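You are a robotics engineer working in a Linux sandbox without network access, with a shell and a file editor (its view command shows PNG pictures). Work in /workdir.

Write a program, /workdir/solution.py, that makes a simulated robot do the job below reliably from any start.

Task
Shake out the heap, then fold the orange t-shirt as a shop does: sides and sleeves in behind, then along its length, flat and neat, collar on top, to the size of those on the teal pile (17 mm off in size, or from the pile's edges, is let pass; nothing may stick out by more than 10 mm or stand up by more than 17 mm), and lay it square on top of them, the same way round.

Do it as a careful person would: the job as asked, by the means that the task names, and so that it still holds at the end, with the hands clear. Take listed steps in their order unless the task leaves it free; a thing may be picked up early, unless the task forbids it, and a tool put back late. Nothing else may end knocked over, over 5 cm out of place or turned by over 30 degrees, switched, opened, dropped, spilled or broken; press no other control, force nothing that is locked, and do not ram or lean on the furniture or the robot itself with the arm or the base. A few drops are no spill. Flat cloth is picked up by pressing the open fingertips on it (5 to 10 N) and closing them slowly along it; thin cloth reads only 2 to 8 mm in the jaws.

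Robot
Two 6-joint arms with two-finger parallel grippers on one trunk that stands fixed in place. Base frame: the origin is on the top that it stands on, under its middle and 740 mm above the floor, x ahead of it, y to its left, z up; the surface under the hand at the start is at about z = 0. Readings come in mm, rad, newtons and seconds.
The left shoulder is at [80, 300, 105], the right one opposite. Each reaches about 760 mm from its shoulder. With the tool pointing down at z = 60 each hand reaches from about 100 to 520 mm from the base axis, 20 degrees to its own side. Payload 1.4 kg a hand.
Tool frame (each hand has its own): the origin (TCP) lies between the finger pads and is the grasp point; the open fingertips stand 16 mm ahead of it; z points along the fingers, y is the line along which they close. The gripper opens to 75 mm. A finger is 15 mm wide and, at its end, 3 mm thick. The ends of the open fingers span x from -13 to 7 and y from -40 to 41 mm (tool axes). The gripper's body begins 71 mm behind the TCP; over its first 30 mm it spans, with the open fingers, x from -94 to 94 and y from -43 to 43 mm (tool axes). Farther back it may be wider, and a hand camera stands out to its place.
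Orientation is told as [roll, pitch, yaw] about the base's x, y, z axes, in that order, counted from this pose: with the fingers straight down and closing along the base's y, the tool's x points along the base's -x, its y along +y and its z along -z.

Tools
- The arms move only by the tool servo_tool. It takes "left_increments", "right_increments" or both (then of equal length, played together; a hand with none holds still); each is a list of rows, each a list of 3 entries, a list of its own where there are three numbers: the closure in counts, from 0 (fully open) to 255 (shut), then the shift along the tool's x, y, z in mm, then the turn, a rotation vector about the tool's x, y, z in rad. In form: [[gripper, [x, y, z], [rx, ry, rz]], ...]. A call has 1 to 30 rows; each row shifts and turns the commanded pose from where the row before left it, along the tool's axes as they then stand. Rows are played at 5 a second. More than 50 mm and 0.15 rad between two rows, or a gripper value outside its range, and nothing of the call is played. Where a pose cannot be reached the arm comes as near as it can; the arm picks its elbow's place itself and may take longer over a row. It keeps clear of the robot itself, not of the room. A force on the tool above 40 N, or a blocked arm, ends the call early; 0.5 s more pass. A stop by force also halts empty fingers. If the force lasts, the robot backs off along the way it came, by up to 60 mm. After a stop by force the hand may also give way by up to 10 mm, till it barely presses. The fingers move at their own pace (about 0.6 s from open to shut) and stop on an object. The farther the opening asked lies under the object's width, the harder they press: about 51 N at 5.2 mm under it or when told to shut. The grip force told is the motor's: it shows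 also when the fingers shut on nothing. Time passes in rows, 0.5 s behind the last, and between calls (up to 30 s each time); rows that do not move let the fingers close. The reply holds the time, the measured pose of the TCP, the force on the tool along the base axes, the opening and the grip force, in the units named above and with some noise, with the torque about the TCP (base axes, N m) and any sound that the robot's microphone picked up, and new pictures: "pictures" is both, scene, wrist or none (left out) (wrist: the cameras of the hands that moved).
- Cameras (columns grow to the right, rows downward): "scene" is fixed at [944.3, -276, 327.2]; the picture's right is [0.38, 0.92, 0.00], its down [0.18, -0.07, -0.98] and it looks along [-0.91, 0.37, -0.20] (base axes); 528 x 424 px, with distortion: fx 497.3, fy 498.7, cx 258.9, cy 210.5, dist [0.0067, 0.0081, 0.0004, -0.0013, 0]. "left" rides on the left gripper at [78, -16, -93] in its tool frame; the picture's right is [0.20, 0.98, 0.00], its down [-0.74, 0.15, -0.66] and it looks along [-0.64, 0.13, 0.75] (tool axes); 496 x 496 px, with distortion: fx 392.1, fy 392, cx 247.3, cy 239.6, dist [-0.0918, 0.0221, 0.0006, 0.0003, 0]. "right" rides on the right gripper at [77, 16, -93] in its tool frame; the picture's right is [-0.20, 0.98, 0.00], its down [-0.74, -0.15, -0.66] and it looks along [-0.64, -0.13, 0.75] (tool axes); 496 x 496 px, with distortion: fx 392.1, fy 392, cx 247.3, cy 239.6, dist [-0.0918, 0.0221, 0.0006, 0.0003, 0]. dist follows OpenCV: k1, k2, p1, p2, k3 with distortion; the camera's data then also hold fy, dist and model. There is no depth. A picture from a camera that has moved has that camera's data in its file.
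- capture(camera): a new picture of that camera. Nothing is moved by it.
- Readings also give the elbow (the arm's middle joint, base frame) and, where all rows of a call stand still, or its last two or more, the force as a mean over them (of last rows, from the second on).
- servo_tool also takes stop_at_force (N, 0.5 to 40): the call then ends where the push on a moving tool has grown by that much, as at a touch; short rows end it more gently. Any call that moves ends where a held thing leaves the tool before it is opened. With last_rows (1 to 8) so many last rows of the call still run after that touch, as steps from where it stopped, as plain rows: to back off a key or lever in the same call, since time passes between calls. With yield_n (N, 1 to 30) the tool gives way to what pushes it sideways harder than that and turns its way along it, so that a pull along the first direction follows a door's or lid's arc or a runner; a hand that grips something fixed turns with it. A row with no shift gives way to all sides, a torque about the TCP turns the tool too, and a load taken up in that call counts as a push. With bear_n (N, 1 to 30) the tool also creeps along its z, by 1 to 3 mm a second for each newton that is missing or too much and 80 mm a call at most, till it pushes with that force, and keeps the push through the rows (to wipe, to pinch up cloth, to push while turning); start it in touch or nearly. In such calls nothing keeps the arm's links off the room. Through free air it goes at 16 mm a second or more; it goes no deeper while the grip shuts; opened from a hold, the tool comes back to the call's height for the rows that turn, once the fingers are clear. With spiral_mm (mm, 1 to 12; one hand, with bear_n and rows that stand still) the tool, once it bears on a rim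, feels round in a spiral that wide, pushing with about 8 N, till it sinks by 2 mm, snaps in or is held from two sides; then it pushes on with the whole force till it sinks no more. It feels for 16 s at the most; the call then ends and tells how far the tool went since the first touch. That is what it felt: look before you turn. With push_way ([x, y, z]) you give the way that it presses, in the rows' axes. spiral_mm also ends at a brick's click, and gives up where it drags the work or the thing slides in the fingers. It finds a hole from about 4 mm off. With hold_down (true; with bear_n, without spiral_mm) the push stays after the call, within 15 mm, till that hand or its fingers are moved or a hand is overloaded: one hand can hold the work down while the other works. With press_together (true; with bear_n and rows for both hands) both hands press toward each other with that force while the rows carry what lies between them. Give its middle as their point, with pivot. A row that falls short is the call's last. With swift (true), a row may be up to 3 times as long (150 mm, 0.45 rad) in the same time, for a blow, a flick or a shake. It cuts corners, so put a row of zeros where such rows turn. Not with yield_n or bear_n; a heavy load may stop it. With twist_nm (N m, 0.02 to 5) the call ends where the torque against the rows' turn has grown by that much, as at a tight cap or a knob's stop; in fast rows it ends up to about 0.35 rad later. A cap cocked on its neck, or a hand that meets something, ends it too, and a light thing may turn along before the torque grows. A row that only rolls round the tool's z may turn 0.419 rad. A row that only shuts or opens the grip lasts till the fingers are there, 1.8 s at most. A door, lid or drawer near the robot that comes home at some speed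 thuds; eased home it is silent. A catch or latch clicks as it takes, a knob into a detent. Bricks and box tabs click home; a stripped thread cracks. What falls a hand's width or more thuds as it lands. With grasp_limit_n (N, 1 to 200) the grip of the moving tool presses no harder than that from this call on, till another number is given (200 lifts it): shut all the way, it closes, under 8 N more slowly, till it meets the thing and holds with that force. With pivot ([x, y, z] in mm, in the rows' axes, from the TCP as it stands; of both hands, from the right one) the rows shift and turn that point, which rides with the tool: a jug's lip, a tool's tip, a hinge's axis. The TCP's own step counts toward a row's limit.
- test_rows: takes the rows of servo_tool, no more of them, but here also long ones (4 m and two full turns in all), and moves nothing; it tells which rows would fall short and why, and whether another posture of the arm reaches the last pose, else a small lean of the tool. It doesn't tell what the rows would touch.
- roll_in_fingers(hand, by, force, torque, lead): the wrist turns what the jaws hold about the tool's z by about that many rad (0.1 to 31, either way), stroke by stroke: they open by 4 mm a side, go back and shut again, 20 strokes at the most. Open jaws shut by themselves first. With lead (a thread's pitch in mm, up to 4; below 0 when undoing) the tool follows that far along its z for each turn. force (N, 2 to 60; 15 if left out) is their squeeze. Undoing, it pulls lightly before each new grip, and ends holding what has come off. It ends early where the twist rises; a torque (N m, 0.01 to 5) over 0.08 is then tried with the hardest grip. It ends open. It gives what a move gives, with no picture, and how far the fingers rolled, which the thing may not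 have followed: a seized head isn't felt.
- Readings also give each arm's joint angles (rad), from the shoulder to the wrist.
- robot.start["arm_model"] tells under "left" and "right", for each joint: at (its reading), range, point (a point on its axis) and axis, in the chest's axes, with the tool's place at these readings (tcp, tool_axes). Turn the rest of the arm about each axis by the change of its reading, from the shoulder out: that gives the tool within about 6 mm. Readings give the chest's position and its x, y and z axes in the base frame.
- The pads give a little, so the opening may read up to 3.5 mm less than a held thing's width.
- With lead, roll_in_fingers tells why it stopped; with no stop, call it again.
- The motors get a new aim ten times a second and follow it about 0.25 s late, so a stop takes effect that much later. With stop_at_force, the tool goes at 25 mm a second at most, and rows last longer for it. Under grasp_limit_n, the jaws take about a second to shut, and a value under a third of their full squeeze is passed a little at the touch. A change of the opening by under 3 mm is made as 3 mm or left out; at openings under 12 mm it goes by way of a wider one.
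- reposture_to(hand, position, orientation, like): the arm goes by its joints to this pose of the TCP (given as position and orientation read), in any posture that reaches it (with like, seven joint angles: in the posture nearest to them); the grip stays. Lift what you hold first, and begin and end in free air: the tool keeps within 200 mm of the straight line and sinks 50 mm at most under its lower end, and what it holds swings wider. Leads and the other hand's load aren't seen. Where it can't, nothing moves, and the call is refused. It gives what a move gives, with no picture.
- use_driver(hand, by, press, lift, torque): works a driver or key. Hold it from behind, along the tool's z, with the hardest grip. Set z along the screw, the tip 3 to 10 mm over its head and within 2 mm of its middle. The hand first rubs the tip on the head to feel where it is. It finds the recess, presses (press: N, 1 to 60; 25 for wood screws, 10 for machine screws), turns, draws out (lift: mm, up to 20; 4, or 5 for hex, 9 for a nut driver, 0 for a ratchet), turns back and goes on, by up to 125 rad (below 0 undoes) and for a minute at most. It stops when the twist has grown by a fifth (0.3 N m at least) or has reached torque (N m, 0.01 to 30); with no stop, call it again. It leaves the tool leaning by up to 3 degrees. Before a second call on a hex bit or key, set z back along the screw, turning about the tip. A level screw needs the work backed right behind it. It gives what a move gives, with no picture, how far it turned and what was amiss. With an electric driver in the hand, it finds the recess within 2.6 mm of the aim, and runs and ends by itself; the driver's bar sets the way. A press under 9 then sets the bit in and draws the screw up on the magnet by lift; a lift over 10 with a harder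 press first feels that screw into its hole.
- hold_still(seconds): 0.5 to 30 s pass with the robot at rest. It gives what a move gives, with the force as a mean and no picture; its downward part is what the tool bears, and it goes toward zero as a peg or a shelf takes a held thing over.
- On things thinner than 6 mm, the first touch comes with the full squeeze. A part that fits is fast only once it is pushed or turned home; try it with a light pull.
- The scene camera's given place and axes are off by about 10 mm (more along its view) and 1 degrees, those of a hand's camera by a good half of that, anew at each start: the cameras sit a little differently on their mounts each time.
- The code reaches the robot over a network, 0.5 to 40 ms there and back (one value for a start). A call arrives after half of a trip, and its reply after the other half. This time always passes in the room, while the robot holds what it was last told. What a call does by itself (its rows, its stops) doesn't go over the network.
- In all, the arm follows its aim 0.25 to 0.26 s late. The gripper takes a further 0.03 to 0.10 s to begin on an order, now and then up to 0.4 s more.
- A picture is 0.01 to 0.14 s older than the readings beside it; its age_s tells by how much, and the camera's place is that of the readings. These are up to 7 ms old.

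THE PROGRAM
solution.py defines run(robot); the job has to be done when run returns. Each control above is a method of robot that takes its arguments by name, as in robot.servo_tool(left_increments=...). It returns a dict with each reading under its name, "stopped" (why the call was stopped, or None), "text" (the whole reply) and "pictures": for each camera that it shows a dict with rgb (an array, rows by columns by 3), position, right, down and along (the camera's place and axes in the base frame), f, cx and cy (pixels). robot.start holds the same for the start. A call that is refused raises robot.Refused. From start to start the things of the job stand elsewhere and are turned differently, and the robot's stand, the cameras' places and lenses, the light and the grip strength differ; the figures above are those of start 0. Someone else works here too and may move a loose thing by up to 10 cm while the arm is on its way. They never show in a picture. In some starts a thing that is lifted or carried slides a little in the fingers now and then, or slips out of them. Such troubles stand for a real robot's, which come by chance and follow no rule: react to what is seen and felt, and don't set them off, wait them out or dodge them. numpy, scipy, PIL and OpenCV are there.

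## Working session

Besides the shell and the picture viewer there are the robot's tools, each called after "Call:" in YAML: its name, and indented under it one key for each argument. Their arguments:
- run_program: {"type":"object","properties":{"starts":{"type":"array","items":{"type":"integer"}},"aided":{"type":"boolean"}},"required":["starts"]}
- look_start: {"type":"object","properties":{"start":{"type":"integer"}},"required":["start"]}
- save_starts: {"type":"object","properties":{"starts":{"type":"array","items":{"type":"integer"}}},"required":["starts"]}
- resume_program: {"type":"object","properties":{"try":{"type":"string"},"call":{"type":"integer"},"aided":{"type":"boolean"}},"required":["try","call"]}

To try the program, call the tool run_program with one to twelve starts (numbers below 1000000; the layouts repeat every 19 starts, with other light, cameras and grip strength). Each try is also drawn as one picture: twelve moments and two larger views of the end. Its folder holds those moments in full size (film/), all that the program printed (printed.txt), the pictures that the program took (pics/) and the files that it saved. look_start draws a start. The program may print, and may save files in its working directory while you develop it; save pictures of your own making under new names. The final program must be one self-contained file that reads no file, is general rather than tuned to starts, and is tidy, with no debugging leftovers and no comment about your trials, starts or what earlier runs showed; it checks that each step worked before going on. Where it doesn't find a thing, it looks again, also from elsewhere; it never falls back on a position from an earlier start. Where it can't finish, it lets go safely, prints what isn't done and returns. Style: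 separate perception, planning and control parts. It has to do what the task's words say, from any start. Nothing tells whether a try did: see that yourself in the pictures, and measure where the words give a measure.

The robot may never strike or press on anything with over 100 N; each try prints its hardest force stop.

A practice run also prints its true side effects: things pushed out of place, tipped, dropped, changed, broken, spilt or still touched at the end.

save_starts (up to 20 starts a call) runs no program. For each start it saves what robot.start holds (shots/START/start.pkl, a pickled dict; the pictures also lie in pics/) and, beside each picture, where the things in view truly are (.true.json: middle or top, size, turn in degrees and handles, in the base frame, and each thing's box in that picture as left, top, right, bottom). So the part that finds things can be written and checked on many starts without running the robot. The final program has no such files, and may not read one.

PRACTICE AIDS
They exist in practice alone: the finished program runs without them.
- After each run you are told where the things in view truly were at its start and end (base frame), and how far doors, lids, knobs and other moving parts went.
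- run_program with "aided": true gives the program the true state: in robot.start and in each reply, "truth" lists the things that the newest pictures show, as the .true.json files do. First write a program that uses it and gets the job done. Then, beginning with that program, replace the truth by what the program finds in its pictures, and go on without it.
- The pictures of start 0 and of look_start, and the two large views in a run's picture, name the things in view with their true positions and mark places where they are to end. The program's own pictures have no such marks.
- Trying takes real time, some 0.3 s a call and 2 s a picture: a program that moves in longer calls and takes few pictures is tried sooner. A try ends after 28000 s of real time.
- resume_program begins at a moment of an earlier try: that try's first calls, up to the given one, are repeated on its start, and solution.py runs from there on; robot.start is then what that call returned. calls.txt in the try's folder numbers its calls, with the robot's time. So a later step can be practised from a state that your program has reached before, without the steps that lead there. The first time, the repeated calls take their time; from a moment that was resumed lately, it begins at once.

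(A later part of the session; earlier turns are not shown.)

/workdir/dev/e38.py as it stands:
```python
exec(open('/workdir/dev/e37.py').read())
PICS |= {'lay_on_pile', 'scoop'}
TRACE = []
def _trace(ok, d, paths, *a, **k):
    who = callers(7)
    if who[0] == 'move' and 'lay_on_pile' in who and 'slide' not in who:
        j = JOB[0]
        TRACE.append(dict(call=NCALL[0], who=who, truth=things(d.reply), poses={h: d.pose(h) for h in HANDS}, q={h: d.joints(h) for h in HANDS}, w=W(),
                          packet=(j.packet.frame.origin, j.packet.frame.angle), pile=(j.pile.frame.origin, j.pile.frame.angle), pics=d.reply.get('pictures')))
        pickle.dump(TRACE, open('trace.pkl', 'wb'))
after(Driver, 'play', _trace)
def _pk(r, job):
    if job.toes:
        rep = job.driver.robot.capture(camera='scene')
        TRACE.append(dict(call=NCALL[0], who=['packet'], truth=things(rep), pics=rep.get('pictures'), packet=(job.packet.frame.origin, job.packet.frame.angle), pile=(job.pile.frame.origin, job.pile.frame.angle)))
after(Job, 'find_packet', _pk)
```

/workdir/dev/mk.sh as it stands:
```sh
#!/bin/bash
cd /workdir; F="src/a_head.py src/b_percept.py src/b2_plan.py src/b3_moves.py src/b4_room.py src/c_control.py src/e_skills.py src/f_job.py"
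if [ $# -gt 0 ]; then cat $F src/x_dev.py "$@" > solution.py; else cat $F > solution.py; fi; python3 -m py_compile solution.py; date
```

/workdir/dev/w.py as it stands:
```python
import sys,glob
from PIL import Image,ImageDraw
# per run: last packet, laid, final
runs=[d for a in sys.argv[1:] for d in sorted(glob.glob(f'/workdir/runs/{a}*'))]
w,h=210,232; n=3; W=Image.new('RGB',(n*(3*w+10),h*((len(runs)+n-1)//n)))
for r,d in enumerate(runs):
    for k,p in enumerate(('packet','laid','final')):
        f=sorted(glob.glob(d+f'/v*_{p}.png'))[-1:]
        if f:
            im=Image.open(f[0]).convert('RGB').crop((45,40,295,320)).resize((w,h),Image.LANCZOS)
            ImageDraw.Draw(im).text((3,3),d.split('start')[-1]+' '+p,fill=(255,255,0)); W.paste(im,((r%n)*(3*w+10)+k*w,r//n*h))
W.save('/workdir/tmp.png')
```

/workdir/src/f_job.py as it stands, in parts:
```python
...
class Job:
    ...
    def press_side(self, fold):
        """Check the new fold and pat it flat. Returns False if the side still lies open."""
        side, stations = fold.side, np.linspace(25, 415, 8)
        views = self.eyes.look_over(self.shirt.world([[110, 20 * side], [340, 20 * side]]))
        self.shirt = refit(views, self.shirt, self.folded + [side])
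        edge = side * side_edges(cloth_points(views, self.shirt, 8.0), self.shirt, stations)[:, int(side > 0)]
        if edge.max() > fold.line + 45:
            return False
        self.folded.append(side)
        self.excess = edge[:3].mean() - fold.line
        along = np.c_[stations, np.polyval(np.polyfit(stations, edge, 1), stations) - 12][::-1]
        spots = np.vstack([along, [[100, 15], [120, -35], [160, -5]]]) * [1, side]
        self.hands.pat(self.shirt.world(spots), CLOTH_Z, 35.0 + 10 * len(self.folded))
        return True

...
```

```bash
cd /workdir && sed -i 's/self.excess = edge\[:3\].mean() - fold.line/self.excess = np.median(edge[:3]) - fold.line/' src/f_job.py && dev/mk.sh dev/e38.py && python3 -m pyflakes solution.py 2>&1 | grep -v "undefined name\|may be undefined" | head
```

```text
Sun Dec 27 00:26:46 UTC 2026
python3.13: No module named pyflakes
```

Call:
run_program:
  starts: [63,91,90,92,79,88,86,94,84,64,68,80]
  aided: true

```text
start 63: the program ran to its end; ended at 444 s after 193 calls; force stops 0; side effects: none; picture: runs/061_start63/film.png
truly, at the start (base frame, mm): orange t-shirt middle [297.0, -73.0, 2.0], its own corners (two of the hem, then the upper outer ends) [[528.0, 94.0, 2.0], [529.0, -239.0, 2.0], [183.0, -326.0, 3.0], [181.0, 179.0, 3.0]], the middle of its top edge [94.0, -74.0, 2.0], 100% lying open; folded teal t-shirt middle [396.0, 424.0, 31.0], turned 89.0 degrees; folded teal t-shirt middle [386.0, 422.0, 10.0], turned 87.0 degrees
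truly, at the end (base frame, mm): orange t-shirt middle [416.0, 418.0, 55.0], its own corners (two of the hem, then the upper outer ends) [[342.0, 355.0, 47.0], [347.0, 486.0, 47.0], [377.0, 362.0, 61.0], [424.0, 434.0, 46.0]], the middle of its top edge [298.0, 423.0, 43.0], 27% lying open; folded teal t-shirt middle [396.0, 423.0, 31.0], turned 89.0 degrees; folded teal t-shirt middle [386.0, 421.0, 10.0], turned 87.0 degrees
The shirt lies on the pile, 228 by 192 mm; its edges are at most 4 mm off the pile's.

start 91: the program ran to its end; ended at 412 s after 175 calls; force stops 0; side effects: none; picture: runs/061_start91/film.png
truly, at the start (base frame, mm): orange t-shirt middle [285.0, -42.0, 2.0], its own corners (two of the hem, then the upper outer ends) [[504.0, 140.0, 2.0], [528.0, -192.0, 2.0], [188.0, -302.0, 3.0], [152.0, 201.0, 3.0]], the middle of its top edge [83.0, -57.0, 2.0], 100% lying open; folded teal t-shirt middle [339.0, 419.0, 31.0], turned 122.0 degrees; folded teal t-shirt middle [334.0, 414.0, 10.0], turned 119.0 degrees
truly, at the end (base frame, mm): orange t-shirt middle [355.0, 428.0, 53.0], its own corners (two of the hem, then the upper outer ends) [[336.0, 329.0, 43.0], [262.0, 445.0, 47.0], [341.0, 358.0, 61.0], [360.0, 432.0, 46.0]], the middle of its top edge [258.0, 365.0, 43.0], 28% lying open; folded teal t-shirt middle [339.0, 419.0, 31.0], turned 122.0 degrees; folded teal t-shirt middle [334.0, 414.0, 10.0], turned 119.0 degrees
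The shirt lies on the pile, 232 by 198 mm; its edges are at most 5 mm off the pile's.

start 90: the program ran to its end; ended at 481 s after 203 calls; force stops 0; side effects: none; picture: runs/061_start90/film.png
truly, at the start (base frame, mm): orange t-shirt middle [334.0, -156.0, 2.0], its own corners (two of the hem, then the upper outer ends) [[558.0, 21.0, 2.0], [573.0, -312.0, 2.0], [231.0, -414.0, 3.0], [208.0, 91.0, 3.0]], the middle of its top edge [131.0, -165.0, 2.0], 100% lying open; folded teal t-shirt middle [386.0, 287.0, 31.0], turned 98.0 degrees; folded teal t-shirt middle [375.0, 277.0, 10.0], turned 95.0 degrees
truly, at the end (base frame, mm): orange t-shirt middle [404.0, 286.0, 54.0], its own corners (two of the hem, then the upper outer ends) [[344.0, 210.0, 47.0], [324.0, 336.0, 47.0], [364.0, 222.0, 63.0], [415.0, 287.0, 47.0]], the middle of its top edge [289.0, 275.0, 43.0], 27% lying open; folded teal t-shirt middle [386.0, 287.0, 31.0], turned 98.0 degrees; folded teal t-shirt middle [375.0, 277.0, 10.0], turned 95.0 degrees
The shirt lies on the pile, 230 by 189 mm; its edges are at most 2 mm off the pile's.

start 92: the program ran to its end; ended at 751 s after 267 calls; force stops 0; side effects: none; picture: runs/061_start92/film.png
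truly, at the start (base frame, mm): orange t-shirt middle [463.0, -340.0, 2.0], its own corners (two of the hem, then the upper outer ends) [[446.0, -55.0, 2.0], [727.0, -233.0, 2.0], [614.0, -572.0, 3.0], [188.0, -301.0, 3.0]], the middle of its top edge [354.0, -511.0, 2.0], 100% lying open; folded teal t-shirt middle [219.0, 76.0, 31.0], turned 150.0 degrees; folded teal t-shirt middle [221.0, 60.0, 10.0], turned 147.0 degrees
truly, at the end (base frame, mm): orange t-shirt middle [232.0, 94.0, 54.0], its own corners (two of the hem, then the upper outer ends) [[254.0, 7.0, 47.0], [147.0, 62.0, 51.0], [240.0, 44.0, 57.0], [233.0, 111.0, 46.0]], the middle of its top edge [175.0, -6.0, 43.0], 27% lying open; folded teal t-shirt middle [219.0, 76.0, 31.0], turned 150.0 degrees; folded teal t-shirt middle [221.0, 60.0, 10.0], turned 147.0 degrees
The shirt lies on the pile, 226 by 196 mm; its edges are at most 7 mm off the pile's.

start 79: the program ran to its end; ended at 342 s after 119 calls; force stops 0; side effects: none; picture: runs/061_start79/film.png
truly, at the start (base frame, mm): orange t-shirt middle [399.0, -358.0, 2.0], its own corners (two of the hem, then the upper outer ends) [[443.0, -76.0, 2.0], [680.0, -310.0, 2.0], [498.0, -617.0, 3.0], [138.0, -262.0, 3.0]], the middle of its top edge [256.0, -502.0, 2.0], 100% lying open; folded teal t-shirt middle [250.0, 57.0, 31.0], turned 132.0 degrees; folded teal t-shirt middle [243.0, 50.0, 10.0], turned 130.0 degrees
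truly, at the end (base frame, mm): orange t-shirt middle [503.0, -223.0, 14.0], its own corners (two of the hem, then the upper outer ends) [[547.0, -137.0, 6.0], [592.0, -246.0, 5.0], [494.0, -211.0, 11.0], [465.0, -236.0, 5.0]], the middle of its top edge [617.0, -181.0, 2.0], 27% lying open; folded teal t-shirt middle [250.0, 57.0, 31.0], turned 132.0 degrees; folded teal t-shirt middle [243.0, 50.0, 10.0], turned 130.0 degrees
TROUBLE Trouble('the shirt does not lie as it should')

start 88: the program ran to its end; ended at 489 s after 213 calls; force stops 0; side effects: none; picture: runs/061_start88/film.png
truly, at the start (base frame, mm): orange t-shirt middle [294.0, -8.0, 2.0], its own corners (two of the hem, then the upper outer ends) [[543.0, 131.0, 2.0], [505.0, -200.0, 2.0], [152.0, -246.0, 3.0], [208.0, 255.0, 3.0]], the middle of its top edge [92.0, 14.0, 2.0], 100% lying open; folded teal t-shirt middle [400.0, 511.0, 31.0], turned 73.0 degrees; folded teal t-shirt middle [390.0, 510.0, 10.0], turned 71.0 degrees
truly, at the end (base frame, mm): orange t-shirt middle [416.0, 507.0, 54.0], its own corners (two of the hem, then the upper outer ends) [[326.0, 461.0, 47.0], [374.0, 587.0, 47.0], [353.0, 472.0, 60.0], [435.0, 505.0, 47.0]], the middle of its top edge [310.0, 555.0, 43.0], 27% lying open; folded teal t-shirt middle [400.0, 511.0, 31.0], turned 73.0 degrees
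The shirt lies on the pile, 234 by 196 mm; its edges are at most 11 mm off the pile's.

start 86: the program ran to its end; ended at 501 s after 215 calls; force stops 0; side effects: none; picture: runs/061_start86/film.png
truly, at the start (base frame, mm): orange t-shirt middle [295.0, -71.0, 2.0], its own corners (two of the hem, then the upper outer ends) [[497.0, 131.0, 2.0], [550.0, -198.0, 2.0], [222.0, -339.0, 3.0], [141.0, 159.0, 3.0]], the middle of its top edge [95.0, -104.0, 2.0], 100% lying open; folded teal t-shirt middle [302.0, 387.0, 31.0], turned 63.0 degrees; folded teal t-shirt middle [293.0, 383.0, 10.0], turned 61.0 degrees
truly, at the end (base frame, mm): orange t-shirt middle [310.0, 378.0, 55.0], its own corners (two of the hem, then the upper outer ends) [[206.0, 343.0, 48.0], [277.0, 469.0, 47.0], [247.0, 352.0, 64.0], [315.0, 375.0, 47.0]], the middle of its top edge [209.0, 427.0, 43.0], 27% lying open; folded teal t-shirt middle [302.0, 388.0, 31.0], turned 63.0 degrees; folded teal t-shirt middle [293.0, 384.0, 10.0], turned 61.0 degrees
The shirt lies on the pile, 224 by 196 mm; its edges are at most 8 mm off the pile's.

start 94: the program ran to its end; ended at 601 s after 214 calls; force stops 0; side effects: none; picture: runs/061_start94/film.png
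truly, at the start (base frame, mm): orange t-shirt middle [458.0, -324.0, 2.0], its own corners (two of the hem, then the upper outer ends) [[452.0, -39.0, 2.0], [727.0, -227.0, 2.0], [601.0, -562.0, 3.0], [185.0, -276.0, 3.0]], the middle of its top edge [343.0, -491.0, 2.0], 100% lying open; folded teal t-shirt middle [215.0, 96.0, 31.0], turned 131.0 degrees; folded teal t-shirt middle [208.0, 89.0, 10.0], turned 128.0 degrees
truly, at the end (base frame, mm): orange t-shirt middle [230.0, 105.0, 56.0], its own corners (two of the hem, then the upper outer ends) [[226.0, 20.0, 47.0], [147.0, 95.0, 47.0], [226.0, 32.0, 64.0], [253.0, 119.0, 48.0]], the middle of its top edge [137.0, 29.0, 43.0], 26% lying open; folded teal t-shirt middle [215.0, 96.0, 31.0], turned 131.0 degrees; folded teal t-shirt middle [208.0, 89.0, 10.0], turned 128.0 degrees
The shirt lies on the pile, 231 by 183 mm; its edges are at most 4 mm off the pile's.

start 84: the program ran to its end; ended at 415 s after 169 calls; force stops 0; side effects: none; picture: runs/061_start84/film.png
truly, at the start (base frame, mm): orange t-shirt middle [298.0, -3.0, 2.0], its own corners (two of the hem, then the upper outer ends) [[553.0, 124.0, 2.0], [500.0, -204.0, 2.0], [144.0, -234.0, 3.0], [225.0, 264.0, 3.0]], the middle of its top edge [98.0, 29.0, 2.0], 100% lying open; folded teal t-shirt middle [388.0, 449.0, 31.0], turned 66.0 degrees; folded teal t-shirt middle [379.0, 444.0, 10.0], turned 64.0 degrees
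truly, at the end (base frame, mm): orange t-shirt middle [400.0, 445.0, 54.0], its own corners (two of the hem, then the upper outer ends) [[312.0, 427.0, 48.0], [371.0, 541.0, 47.0], [332.0, 410.0, 62.0], [393.0, 494.0, 46.0]], the middle of its top edge [291.0, 487.0, 43.0], 27% lying open; folded teal t-shirt middle [388.0, 449.0, 31.0], turned 66.0 degrees; folded teal t-shirt middle [379.0, 444.0, 10.0], turned 64.0 degrees
The shirt lies on the pile, 232 by 189 mm; its edges are at most 2 mm off the pile's.

start 64: the program ran to its end; ended at 476 s after 200 calls; force stops 0; side effects: none; picture: runs/061_start64/film.png
truly, at the start (base frame, mm): orange t-shirt middle [275.0, 18.0, 2.0], its own corners (two of the hem, then the upper outer ends) [[521.0, 161.0, 2.0], [489.0, -170.0, 2.0], [136.0, -223.0, 3.0], [185.0, 280.0, 3.0]], the middle of its top edge [73.0, 37.0, 2.0], 100% lying open; folded teal t-shirt middle [357.0, 452.0, 31.0], turned 79.0 degrees; folded teal t-shirt middle [347.0, 454.0, 10.0], turned 76.0 degrees
truly, at the end (base frame, mm): orange t-shirt middle [371.0, 442.0, 56.0], its own corners (two of the hem, then the upper outer ends) [[299.0, 393.0, 47.0], [327.0, 520.0, 48.0], [311.0, 394.0, 69.0], [385.0, 446.0, 48.0]], the middle of its top edge [256.0, 471.0, 43.0], 27% lying open; folded teal t-shirt middle [357.0, 452.0, 31.0], turned 79.0 degrees; folded teal t-shirt middle [347.0, 454.0, 10.0], turned 76.0 degrees
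The shirt lies on the pile, 232 by 186 mm; its edges are at most 6 mm off the pile's.

start 68: the program ran to its end; ended at 433 s after 189 calls; force stops 0; side effects: none; picture: runs/061_start68/film.png
truly, at the start (base frame, mm): orange t-shirt middle [301.0, -87.0, 2.0], its own corners (two of the hem, then the upper outer ends) [[534.0, 78.0, 2.0], [531.0, -255.0, 2.0], [185.0, -338.0, 3.0], [188.0, 166.0, 3.0]], the middle of its top edge [98.0, -86.0, 2.0], 100% lying open; folded teal t-shirt middle [375.0, 354.0, 31.0], turned 110.0 degrees; folded teal t-shirt middle [367.0, 345.0, 10.0], turned 107.0 degrees
truly, at the end (base frame, mm): orange t-shirt middle [390.0, 359.0, 55.0], its own corners (two of the hem, then the upper outer ends) [[349.0, 288.0, 43.0], [309.0, 418.0, 48.0], [371.0, 288.0, 65.0], [358.0, 387.0, 51.0]], the middle of its top edge [279.0, 322.0, 43.0], 27% lying open; folded teal t-shirt middle [375.0, 354.0, 31.0], turned 110.0 degrees; folded teal t-shirt middle [367.0, 345.0, 10.0], turned 107.0 degrees
The shirt lies on the pile, 226 by 190 mm; its edges are at most 4 mm off the pile's.

start 80: the program ran to its end; ended at 516 s after 191 calls; force stops 0; side effects: none; picture: runs/061_start80/film.png
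truly, at the start (base frame, mm): orange t-shirt middle [291.0, -32.0, 2.0], its own corners (two of the hem, then the upper outer ends) [[520.0, 138.0, 2.0], [525.0, -195.0, 2.0], [180.0, -286.0, 3.0], [172.0, 218.0, 3.0]], the middle of its top edge [88.0, -35.0, 2.0], 100% lying open; folded teal t-shirt middle [257.0, 483.0, 31.0], turned 71.0 degrees; folded teal t-shirt middle [248.0, 481.0, 10.0], turned 69.0 degrees
truly, at the end (base frame, mm): orange t-shirt middle [275.0, 474.0, 55.0], its own corners (two of the hem, then the upper outer ends) [[163.0, 443.0, 48.0], [231.0, 574.0, 47.0], [234.0, 449.0, 59.0], [281.0, 501.0, 47.0]], the middle of its top edge [178.0, 515.0, 46.0], 26% lying open; folded teal t-shirt middle [265.0, 481.0, 31.0], turned 70.0 degrees; folded teal t-shirt middle [255.0, 478.0, 10.0], turned 67.0 degrees
The shirt lies on the pile, 222 by 195 mm; its edges are at most 10 mm off the pile's.
```

```bash
cd /workdir && python3 dev/fin.py 061; grep -E "FAIL|TEAL|TROUBLE|R   nudge" runs/061*/log.txt | grep ":R" | cut -c1-200; for d in runs/061*; do echo $d $(grep "R   side" $d/log.txt | cut -c10-) $(grep "R shirt" $d/log.txt | grep "\[-1, 1\]" | head -1 | sed 's/.*\[-1, 1\]//') $(grep "R strip" $d/log.txt | tail -1 | sed 's/.*) //'); done; tail -60 runs/061_start79/log.txt | cut -c1-200; python3 dev/w.py 061
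```

```text
63 ['228x182'] [0.6, 0.2] [7.9, 8.3] | L [-12   1   6  -1] c(  7  -3) a-0.0 | F [ -5   2   4  -4] c(  4  -4) a-0.0 | F [ -4   2   2   0] c(  3  -1) a 0.8 top ['88.0', '78.0', '75.0'] ['75.', '73.5'] []
64 ['230x178'] [0.8, 0.0] [6.2, 8.2] | L [ -9   0   5  -8] c(  5  -6) a 3.3 | F [  2  -1   4  -8] c( -1  -6) a 2.4 | F [  2  -1   4  -6] c( -1  -5) a 2.4 | F [  4  -1   2  -5] c( -3  -4) a 4.0 | F [  4  -1   2  -5] c( -3  -4) a 3.2 top ['86.0', '77.0', '76.0', '74.0', '75.0'] ['76.5', '75.', '75.', '75.'] []
68 ['232x182'] [0.2, 0.4] [8.8, 7.6] | L [ -2  -6  -2   8] c( -2   6) a-1.7 | F [ -0  -2  -2   4] c( -1   3) a-1.0 top ['87.0', '75.0'] ['72.'] []
79 ['249x187'] None  |  top [] [] ["Trouble('the shirt does not lie as it should') "]
80 ['220x182'] [0.8, -0.2] [6.3, 8.2] | L [-14   2   4   1] c(  8  -1) a 4.0 | F [-14   6   0   4] c( 10   2) a 3.4 | F [-12   4   0   6] c(  8   2) a 4.7 | F [-12   6   0   6] c(  9   2) a 4.1 top ['84.0', '75.0', '74.0', '73.0'] ['75.', '75.', '73.5'] []
84 ['230x182'] [0.8, 0.0] [7.8, 7.4] | L [ -4   4   4   2] c(  4  -1) a-0.0 | F [ -2   5  -4   4] c(  3   4) a-0.0 top ['82.0', '74.0'] ['73.5'] []
86 ['220x190'] [0.8, -0.4] [8.4, 5.0] [7.4, 8.0] | L [ -2 -10   6  -2] c( -4  -4) a-0.0 | F [  2  -8   8   0] c( -5  -4) a-0.0 top ['87.0', '74.0'] ['72.'] []
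88 ['226x180'] [0.8, 0.0] [6.8, 8.3] | L [  0   0  -6  14] c(  0  10) a 5.4 | F [  3   2  -8  15] c( -0  11) a 6.4 | F [  3   2  -8  14] c( -0  10) a 6.3 | F [  3   2  -6  14] c( -0  10) a 6.4 top ['88.0', '75.0', '75.0', '75.0'] ['73.5', '73.5', '73.5'] []
90 ['226x182'] [0.4, 0.0] [6.3, 8.8] | L [ -9   4   2   1] c(  6  -0) a-0.0 | F [ -4   5   2  -2] c(  5  -2) a-0.0 top ['81.0', '72.0'] ['73.5'] []
91 ['229x187'] [0.2, 0.8] [8.8, 8.4] | L [-10   7   2  12] c(  8   5) a-4.0 | F [ -5   8   3   6] c(  7   2) a-3.2 top ['84.0', '72.0'] ['69.'] []
92 ['232x186'] [0.0, 0.2] [7.3, 7.7] | L [-12   2   4   6] c(  7   1) a-0.0 | F [ -9   6   5   1] c(  8  -2) a-0.0 | F [ -9   6   4   2] c(  8  -0) a-0.0 | F [ -9   8   5   1] c(  8  -2) a-0.0 | F [-10   8   4   4] c(  9   0) a-0.0 top ['82.0', '74.0', '74.0', '73.0', '73.0'] ['76.5', '76.5', '75.', '75.'] []
94 ['233x178'] [0.4, 0.0] [7.0, 8.6] | L [ -5  -0   3  -8] c(  2  -5) a-1.3 | F [  1   1   3  -9] c(  0  -6) a-1.2 | F [  1   2   3  -9] c(  1  -6) a-0.0 | F [  1   2   2  -9] c(  1  -5) a-0.0 | F [  1   1   2  -8] c(  0  -4) a-0.0 top ['83.0', '79.0', '77.0', '76.0', '77.0'] ['78.', '76.5', '76.5', '76.5'] []
runs/061_start79/log.txt:R TROUBLE Trouble('the shirt does not lie as it should') 
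runs/061_start80/log.txt:R   TEAL MOVED 144 move<glide<lay_on_pile [ 8. -2.]
runs/061_start86/log.txt:R FAIL 97 travel<park<look_at stopped in row 6 (right hand): the arm was blocked; the commanded pose is now the measured one []
runs/061_start88/log.txt:R   nudge 196 [-56.  91.] 15 [10, None]
runs/061_start88/log.txt:R   nudge 204 [-55.  91.] 14 [80, None]
runs/061_start63 True 84.5 -4.5 True 81.8 2.2 [(-82, 88), (-82, 86), (-83, 86), (-83, 84), (-89, 86), (-89, 90), (-85, 92)] 432x170
runs/061_start64 True 84.5 -2.5 True 80.8 -0.8 [(-84, 84), (-83, 86), (-83, 84), (-83, 82), (-83, 82), (-85, 84), (-85, 86)] 436x172
runs/061_start68 True 84.5 -2.5 True 80.8 3.3 [(-84, 81), (-84, 86), (-85, 86), (-86, 85), (-88, 85), (-90, 85), (-86, 85)] 435x172
runs/061_start79 True 84.5 -14.5 True 84.5 -0.5 [(-76, 86), (-76, 84), (-80, 82), (-82, 81), (-82, 82), (-82, 83), (-80, 86)] 434x158
runs/061_start80 True 84.5 -2.5 True 80.7 3.3 [(-86, 88), (-84, 86), (-86, 84), (-84, 82), (-84, 82), (-83, 84), (-79, 86)] 436x174
runs/061_start84 True 84.5 -4.5 True 81.8 2.2 [(-88, 84), (-86, 84), (-86, 84), (-84, 82), (-83, 84), (-85, 86), (-83, 88)] 440x170
runs/061_start86 True 84.5 -2.5 True 80.8 5.3 [(-86, 90), (-86, 92), (-88, 88), (-86, 86), (-85, 84), (-85, 86), (-85, 86)] 432x178
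runs/061_start88 True 84.5 -2.5 True 80.8 -0.8 [(-86, 84), (-84, 84), (-82, 84), (-83, 82), (-83, 82), (-83, 84), (-81, 84)] 438x170
runs/061_start90 True 84.5 -2.5 True 80.8 5.2 [(-84, 90), (-84, 90), (-84, 88), (-84, 82), (-86, 84), (-86, 84), (-82, 84)] 428x174
runs/061_start91 True 84.5 -2.5 True 80.8 7.3 [(-88, 88), (-88, 90), (-88, 88), (-88, 88), (-88, 88), (-92, 88), (-88, 88)] 432x178
runs/061_start92 True 84.5 -2.5 True 80.8 5.3 [(-88, 90), (-88, 88), (-86, 84), (-82, 84), (-78, 81), (-76, 82), (-72, 79)] 435x174
runs/061_start94 True 84.5 -12.5 True 84.5 -2.5 [(-74, 84), (-78, 84), (-82, 84), (-84, 82), (-82, 84), (-82, 84), (-82, 86)] 438x164
R slide 79 (414,-344,0.73) -> (364,-269,0.43) {'right': ([-44.0, 40.0], 0.0)}
R   plan ['slide', 'slide_to'] 1 []
  [80] travel<begin<slide           t=222.4 real=587 r aim[ 354.5 -343.6   78. ] off[0.6 1.7 5.7] z[   2    0 -100] F[-1.2  0.9  0.9] e=1.57 w=74.9 
  [81] move<descend<slide           t=223.7 real=588 r aim[ 354.5 -343.6   33. ] off[0.4 1.1 4.9] z[   0    0 -100] F[-0.1  0.1  0. ] e=1.70 w=74.9 
  [82] move<slide<slide_to          t=224.4 real=591 r aim[ 354.3 -344.4   16. ] off[0.6 1.8 4.7] z[   0    0 -100] F[-0.8  0.4 -0.4] e=1.74 w=74.9 
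  [83] move<slide<slide_to          t=227.4 real=615 r aim[ 307.6 -256.9   -2.2] off[ 8.  -1.5  6.9] z[   2   -3 -100] F[ 2.4 -1.3  4.4] e=2.06 w=74.9 
  [84] follow<rise<slide            t=228.8 real=622 r aim[ 315.6 -258.4   79.7] off[-0.7  0.2 -3.1] z[  -1   -3 -100] F[ 0.2 -0.3 -0.2] e=1.82 w=74.9 
  [85] travel<look_from<look_at     t=231.2 real=624 r aim[ 303.4 -313.4  250.8] off[ 1.  -0.4 -1.3] z[ 49  17 -85] F[ 0.7  0.6 -0.6] e=1.81 w=74.9 
  [86] look_from<look_at<look_over  t=232.0 real=626 r aim[ 303.4 -313.4  250.8] off[ 1.  -1.2 -1.5] z[ 49  17 -85] F[ 0.2  0.8 -0.8] e=1.81 w=74.9 
  [87] travel<look_from<look_at     t=233.1 real=627 r aim[ 410.4 -228.3  278.8] off[-7.   3.3  0.3] z[ 41  34 -85] F[-0.6 -1.   0. ] e=1.34 w=74.9 
  [88] look_from<look_at<look_over  t=233.8 real=629 r aim[ 410.4 -228.3  278.8] off[-6.5  3.2  0.6] z[ 41  34 -85] F[-0.6 -0.8  0.3] e=1.34 w=74.9 
   match (180,-371,0.43) 0.9 0.78
  [89] travel<park<look_at          t=236.3 real=632 r aim[ 282.8 -422.1  206.9] off[0.9 1.9 0.4] z[ 35 -15 -92] F[0.5 0.1 0.8] e=1.59 w=74.9 
  [90] travel<look_from<look_at     t=240.8 real=635 l aim[ 166.8 -162.8  296.3] off[-0.2  1.   3. ] z[ 38 -45 -81] F[ 0.4  0.3 -0.2] e=0.72 w=74.9 
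  [91] look_from<look_at<fill_in    t=241.5 real=637 l aim[ 166.8 -162.8  296.3] off[-0.2  1.   3. ] z[ 38 -45 -81] F[ 0.3  0.9 -0.8] e=0.72 w=74.9 
R shirt 91 (184,-366,0.43) [-1, 1] [(-76, 82), (-76, 80), (-78, 84), (-80, 84), (-84, 82), (-88, 80), (-87, 78)]
R   shirt own [[415, 59, 6], [410, -58, 6], [64, 25, 11], [84, -68, 19]] corners [[426, 79], [1, 81], [-16, -55], [420, -87]] neck [-1. -1.] top 22.0 open 0.49
R strip (372,-281,0.41) 434x158
  [92] travel<park<prepare          t=275.8 real=740 l aim[279.1 404.6 195.2] off[0.4 0.1 0.7] z[ 21  14 -97] F[1.6 0.9 1.3] e=1.59 w=74.9 
R   plan ['fold_in_half', 'run'] 83 ['right']
  [93] travel<begin<fold_in_half    t=280.1 real=747 l aim[ 189.3 -283.2   79.7] off[0.1 1.6 2.6] z[-28 -59 -76] F[-1.4  2.1 -0.1] e=0.99 w=36.0 
  [93] travel<begin<fold_in_half    t=280.1 real=747 r aim[ 244.9 -412.3   79.5] off[ 1.7 -0.1  3.1] z[ 14  42 -89] F[0.  0.  0.7] e=1.86 w=36.0 
  [94] move<descend<nip             t=281.5 real=748 l aim[ 189.2 -283.1   23.7] off[ 0.5 -2.8  9.5] z[-40 -61 -68] F[-0.8 -1.   0.7] e=1.18 w=36.0 
  [94] move<descend<nip             t=281.5 real=748 r aim[ 244.9 -412.3   23.6] off[-3.2  4.1  3.5] z[-14  47 -87] F[-1.9  1.   0. ] e=1.81 w=36.0 
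  [95] move<nip<fold_in_half        t=282.6 real=751 l aim[ 188.6 -278.8    5.6] off[ 0.7 -2.9 10.8] z[-42 -61 -67] F[-0.5 -0.2 -0.1] e=1.25 w=36.0 
  [95] move<nip<fold_in_half        t=282.6 real=751 r aim[ 248.2 -416.     8.4] off[0.6 1.8 3.5] z[-14  47 -87] F[-0.7  0.3  0.4] e=1.80 w=36.0 
  [96] move<nip<fold_in_half        t=284.6 real=763 l aim[ 190.8 -282.     1.6] off[-0.5 -3.5 10.9] z[-43 -61 -67] F[-1.7  1.7  0.8] e=1.22 w=3.0 
  [96] move<nip<fold_in_half        t=284.6 real=763 r aim[ 246.9 -411.4    7.2] off[-0.9  0.9  3.2] z[-15  47 -87] F[ 0.5 -1.3  2.9] e=1.82 w=2.0 
  [97] move<glide<nip               t=285.9 real=772 l aim[ 188.8 -281.4   24.1] off[ 1.2  0.9 -7.1] z[-36 -66 -66] F[ 0.2 -1.5 -0.9] e=1.40 w=3.0 
  [97] move<glide<nip               t=285.9 real=772 r aim[ 247.  -414.9   24. ] off[-1.3  1.4 -2.7] z[ -7  53 -85] F[ 0.6 -0.9 -1.3] e=1.81 w=2.0 
R   nip 97 True [3.0, 2.0]
  [99] move<fold_in_half<run        t=295.2 real=839 l aim[ 549.2 -125.5   26. ] off[ 0.3 -1.9  8. ] z[ 37 -84 -40] F[-1.1  0.6  1.2] e=1.35 w=2.6 
  [99] move<fold_in_half<run        t=295.2 real=839 r aim[ 606.7 -259.    26.6] off[-2.7  1.5 -2.5] z[ 18  77 -61] F[ 3.4 -1.7 -1.5] e=0.54 w=1.7 
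  [100] move<slip_out<fold_in_half   t=298.2 real=857 l aim[531.4 -84.5 113.9] off[-3.2 -1.2 -9.1] z[ 36 -83 -42] F[-0.2 -0.3 -1. ] e=1.49 w=25.7 
  [100] move<slip_out<fold_in_half   t=298.2 real=857 r aim[ 623.4 -299.9  113.6] off[  1.5   2.6 -11.5] z[ 34  91 -24] F[-2.2  1.6 -0.1] e=0.55 w=26.1 
  [101] travel<park<look_at          t=301.4 real=859 l aim[279.1 404.6 195.2] off[ 2.5 -1.2  0.4] z[ 23  14 -96] F[ 0.  -0.3 -0.6] e=1.60 w=74.6 
  [102] travel<look_from<look_at     t=303.1 real=861 r aim[ 433.7 -229.9  278.9] off[ 0.3  1.6 -4.7] z[ 41  34 -85] F[-1.6  0.  -1.9] e=1.25 w=74.9 
  [103] look_from<look_at<look_over  t=303.9 real=862 r aim[ 433.7 -229.9  278.9] off[ 0.1  1.6 -4.2] z[ 41  34 -85] F[-1.2  0.3 -2.4] e=1.25 w=74.9 
   match (535,-225,3.62) 0.89 0.96
  [104] travel<look_from<look_at     t=308.0 real=866 r aim[ 472.5 -193.7  294.6] off[-1.3  0.4  2.2] z[ 58 -10 -81] F[0.6 0.7 0.4] e=0.98 w=74.9 
  [105] look_from<look_at<fill_in    t=308.7 real=868 r aim[ 472.5 -193.7  294.6] off[-1.3  0.4  2.2] z[ 58 -10 -81] F[ 0.1 -0.2 -0.4] e=0.98 w=74.9 
  [106] travel<park<look_at          t=312.7 real=871 r aim[ 282.8 -422.1  206.9] off[ 2.6 -0.8  2.4] z[ 35 -17 -92] F[ 0.9 -0.1  0.3] e=1.58 w=74.9 
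  [107] travel<look_from<look_at     t=315.1 real=874 l aim[360.6 -77.1 325.9] off[ 2.1 -0.3  3.2] z[ 22 -59 -78] F[-1.6  0.6 -3.4] e=0.58 w=74.6 
  [108] look_from<look_at<find_packet t=315.9 real=875 l aim[360.6 -77.1 325.9] off[ 2.1 -0.3  3.1] z[ 22 -59 -78] F[-0.9  0.6 -1.1] e=0.58 w=74.6 
R packet 108 (531,-224,3.54) 249x187
R   packet own [[-44, -76, 5], [-47, 41, 5], [36, -29, 13], [73, -16, 5]] corners [[-59, -92], [129, -90], [119, 76], [-97, 64]] neck [-94. -14.] top 45.0 open 0.27
  [109] travel<park<pat              t=318.5 real=879 l aim[279.1 404.6 195.2] off[ 1.7 -1.6  0.2] z[ 21  13 -97] F[0.9 0.8 0.8] e=1.59 w=74.6 
  [110] travel<pat<fold_in_half      t=320.2 real=880 r aim[ 536.1 -159.    63. ] off[ -2.8   3.5 -10.8] z[ 27   9 -96] F[2.7 0.6 0.3] e=0.47 w=19.5 
  [112] pat<fold_in_half<run         t=332.9 real=957 r aim[ 507.1 -296.9   63. ] off[ 0.5  2.2 -7.9] z[ 16   0 -99] F[-0.9  0.4 -1.1] e=0.74 w=19.5 
  [113] travel<look_from<look_at     t=335.3 real=959 r aim[ 473.4 -222.9  279.3] off[ 2.4  0.5 -3. ] z[ 42  34 -84] F[-2.1  0.7 -2. ] e=1.04 w=74.9 
  [114] look_from<look_at<look_over  t=336.0 real=961 r aim[ 473.4 -222.9  279.3] off[ 2.6  0.5 -2.3] z[ 43  34 -84] F[-1.3  0.7  0. ] e=1.04 w=74.9 
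   match (505,-230,3.68) 0.77 0.61
  [115] travel<look_from<look_at     t=337.0 real=962 r aim[ 451.3 -226.6  279. ] off[4.6 0.3 2.2] z[ 43  33 -84] F[0.9 0.4 0.3] e=1.14 w=74.9 
  [116] look_from<look_at<look_over  t=337.7 real=963 r aim[ 451.3 -226.6  279. ] off[5.  0.3 1.4] z[ 43  33 -84] F[ 0.4 -0.7  1.8] e=1.14 w=74.9 
   match (525,-215,3.68) 0.77 0.61
  [117] travel<look_from<look_at     t=338.7 real=964 r aim[ 467.7 -213.5  279.3] off[-1.5 -1.3  2.9] z[ 43  34 -84] F[-1.5 -0.1 -0.8] e=1.07 w=74.9 
  [118] look_from<look_at<look_over  t=339.4 real=966 r aim[ 467.7 -213.5  279.3] off[-1.5 -1.3  2.9] z[ 43  34 -84] F[-0.9  0.7 -2. ] e=1.07 w=74.9 
   match (505,-230,3.68) 0.77 0.61
R TROUBLE Trouble('the shirt does not lie as it should') 
  [119] travel<park<put_down         t=341.9 real=967 r aim[ 282.8 -422.1  206.9] off[3.3 1.6 2.8] z[ 36 -16 -92] F[-0.1  0.1  1.3] e=1.57 w=74.9 
```

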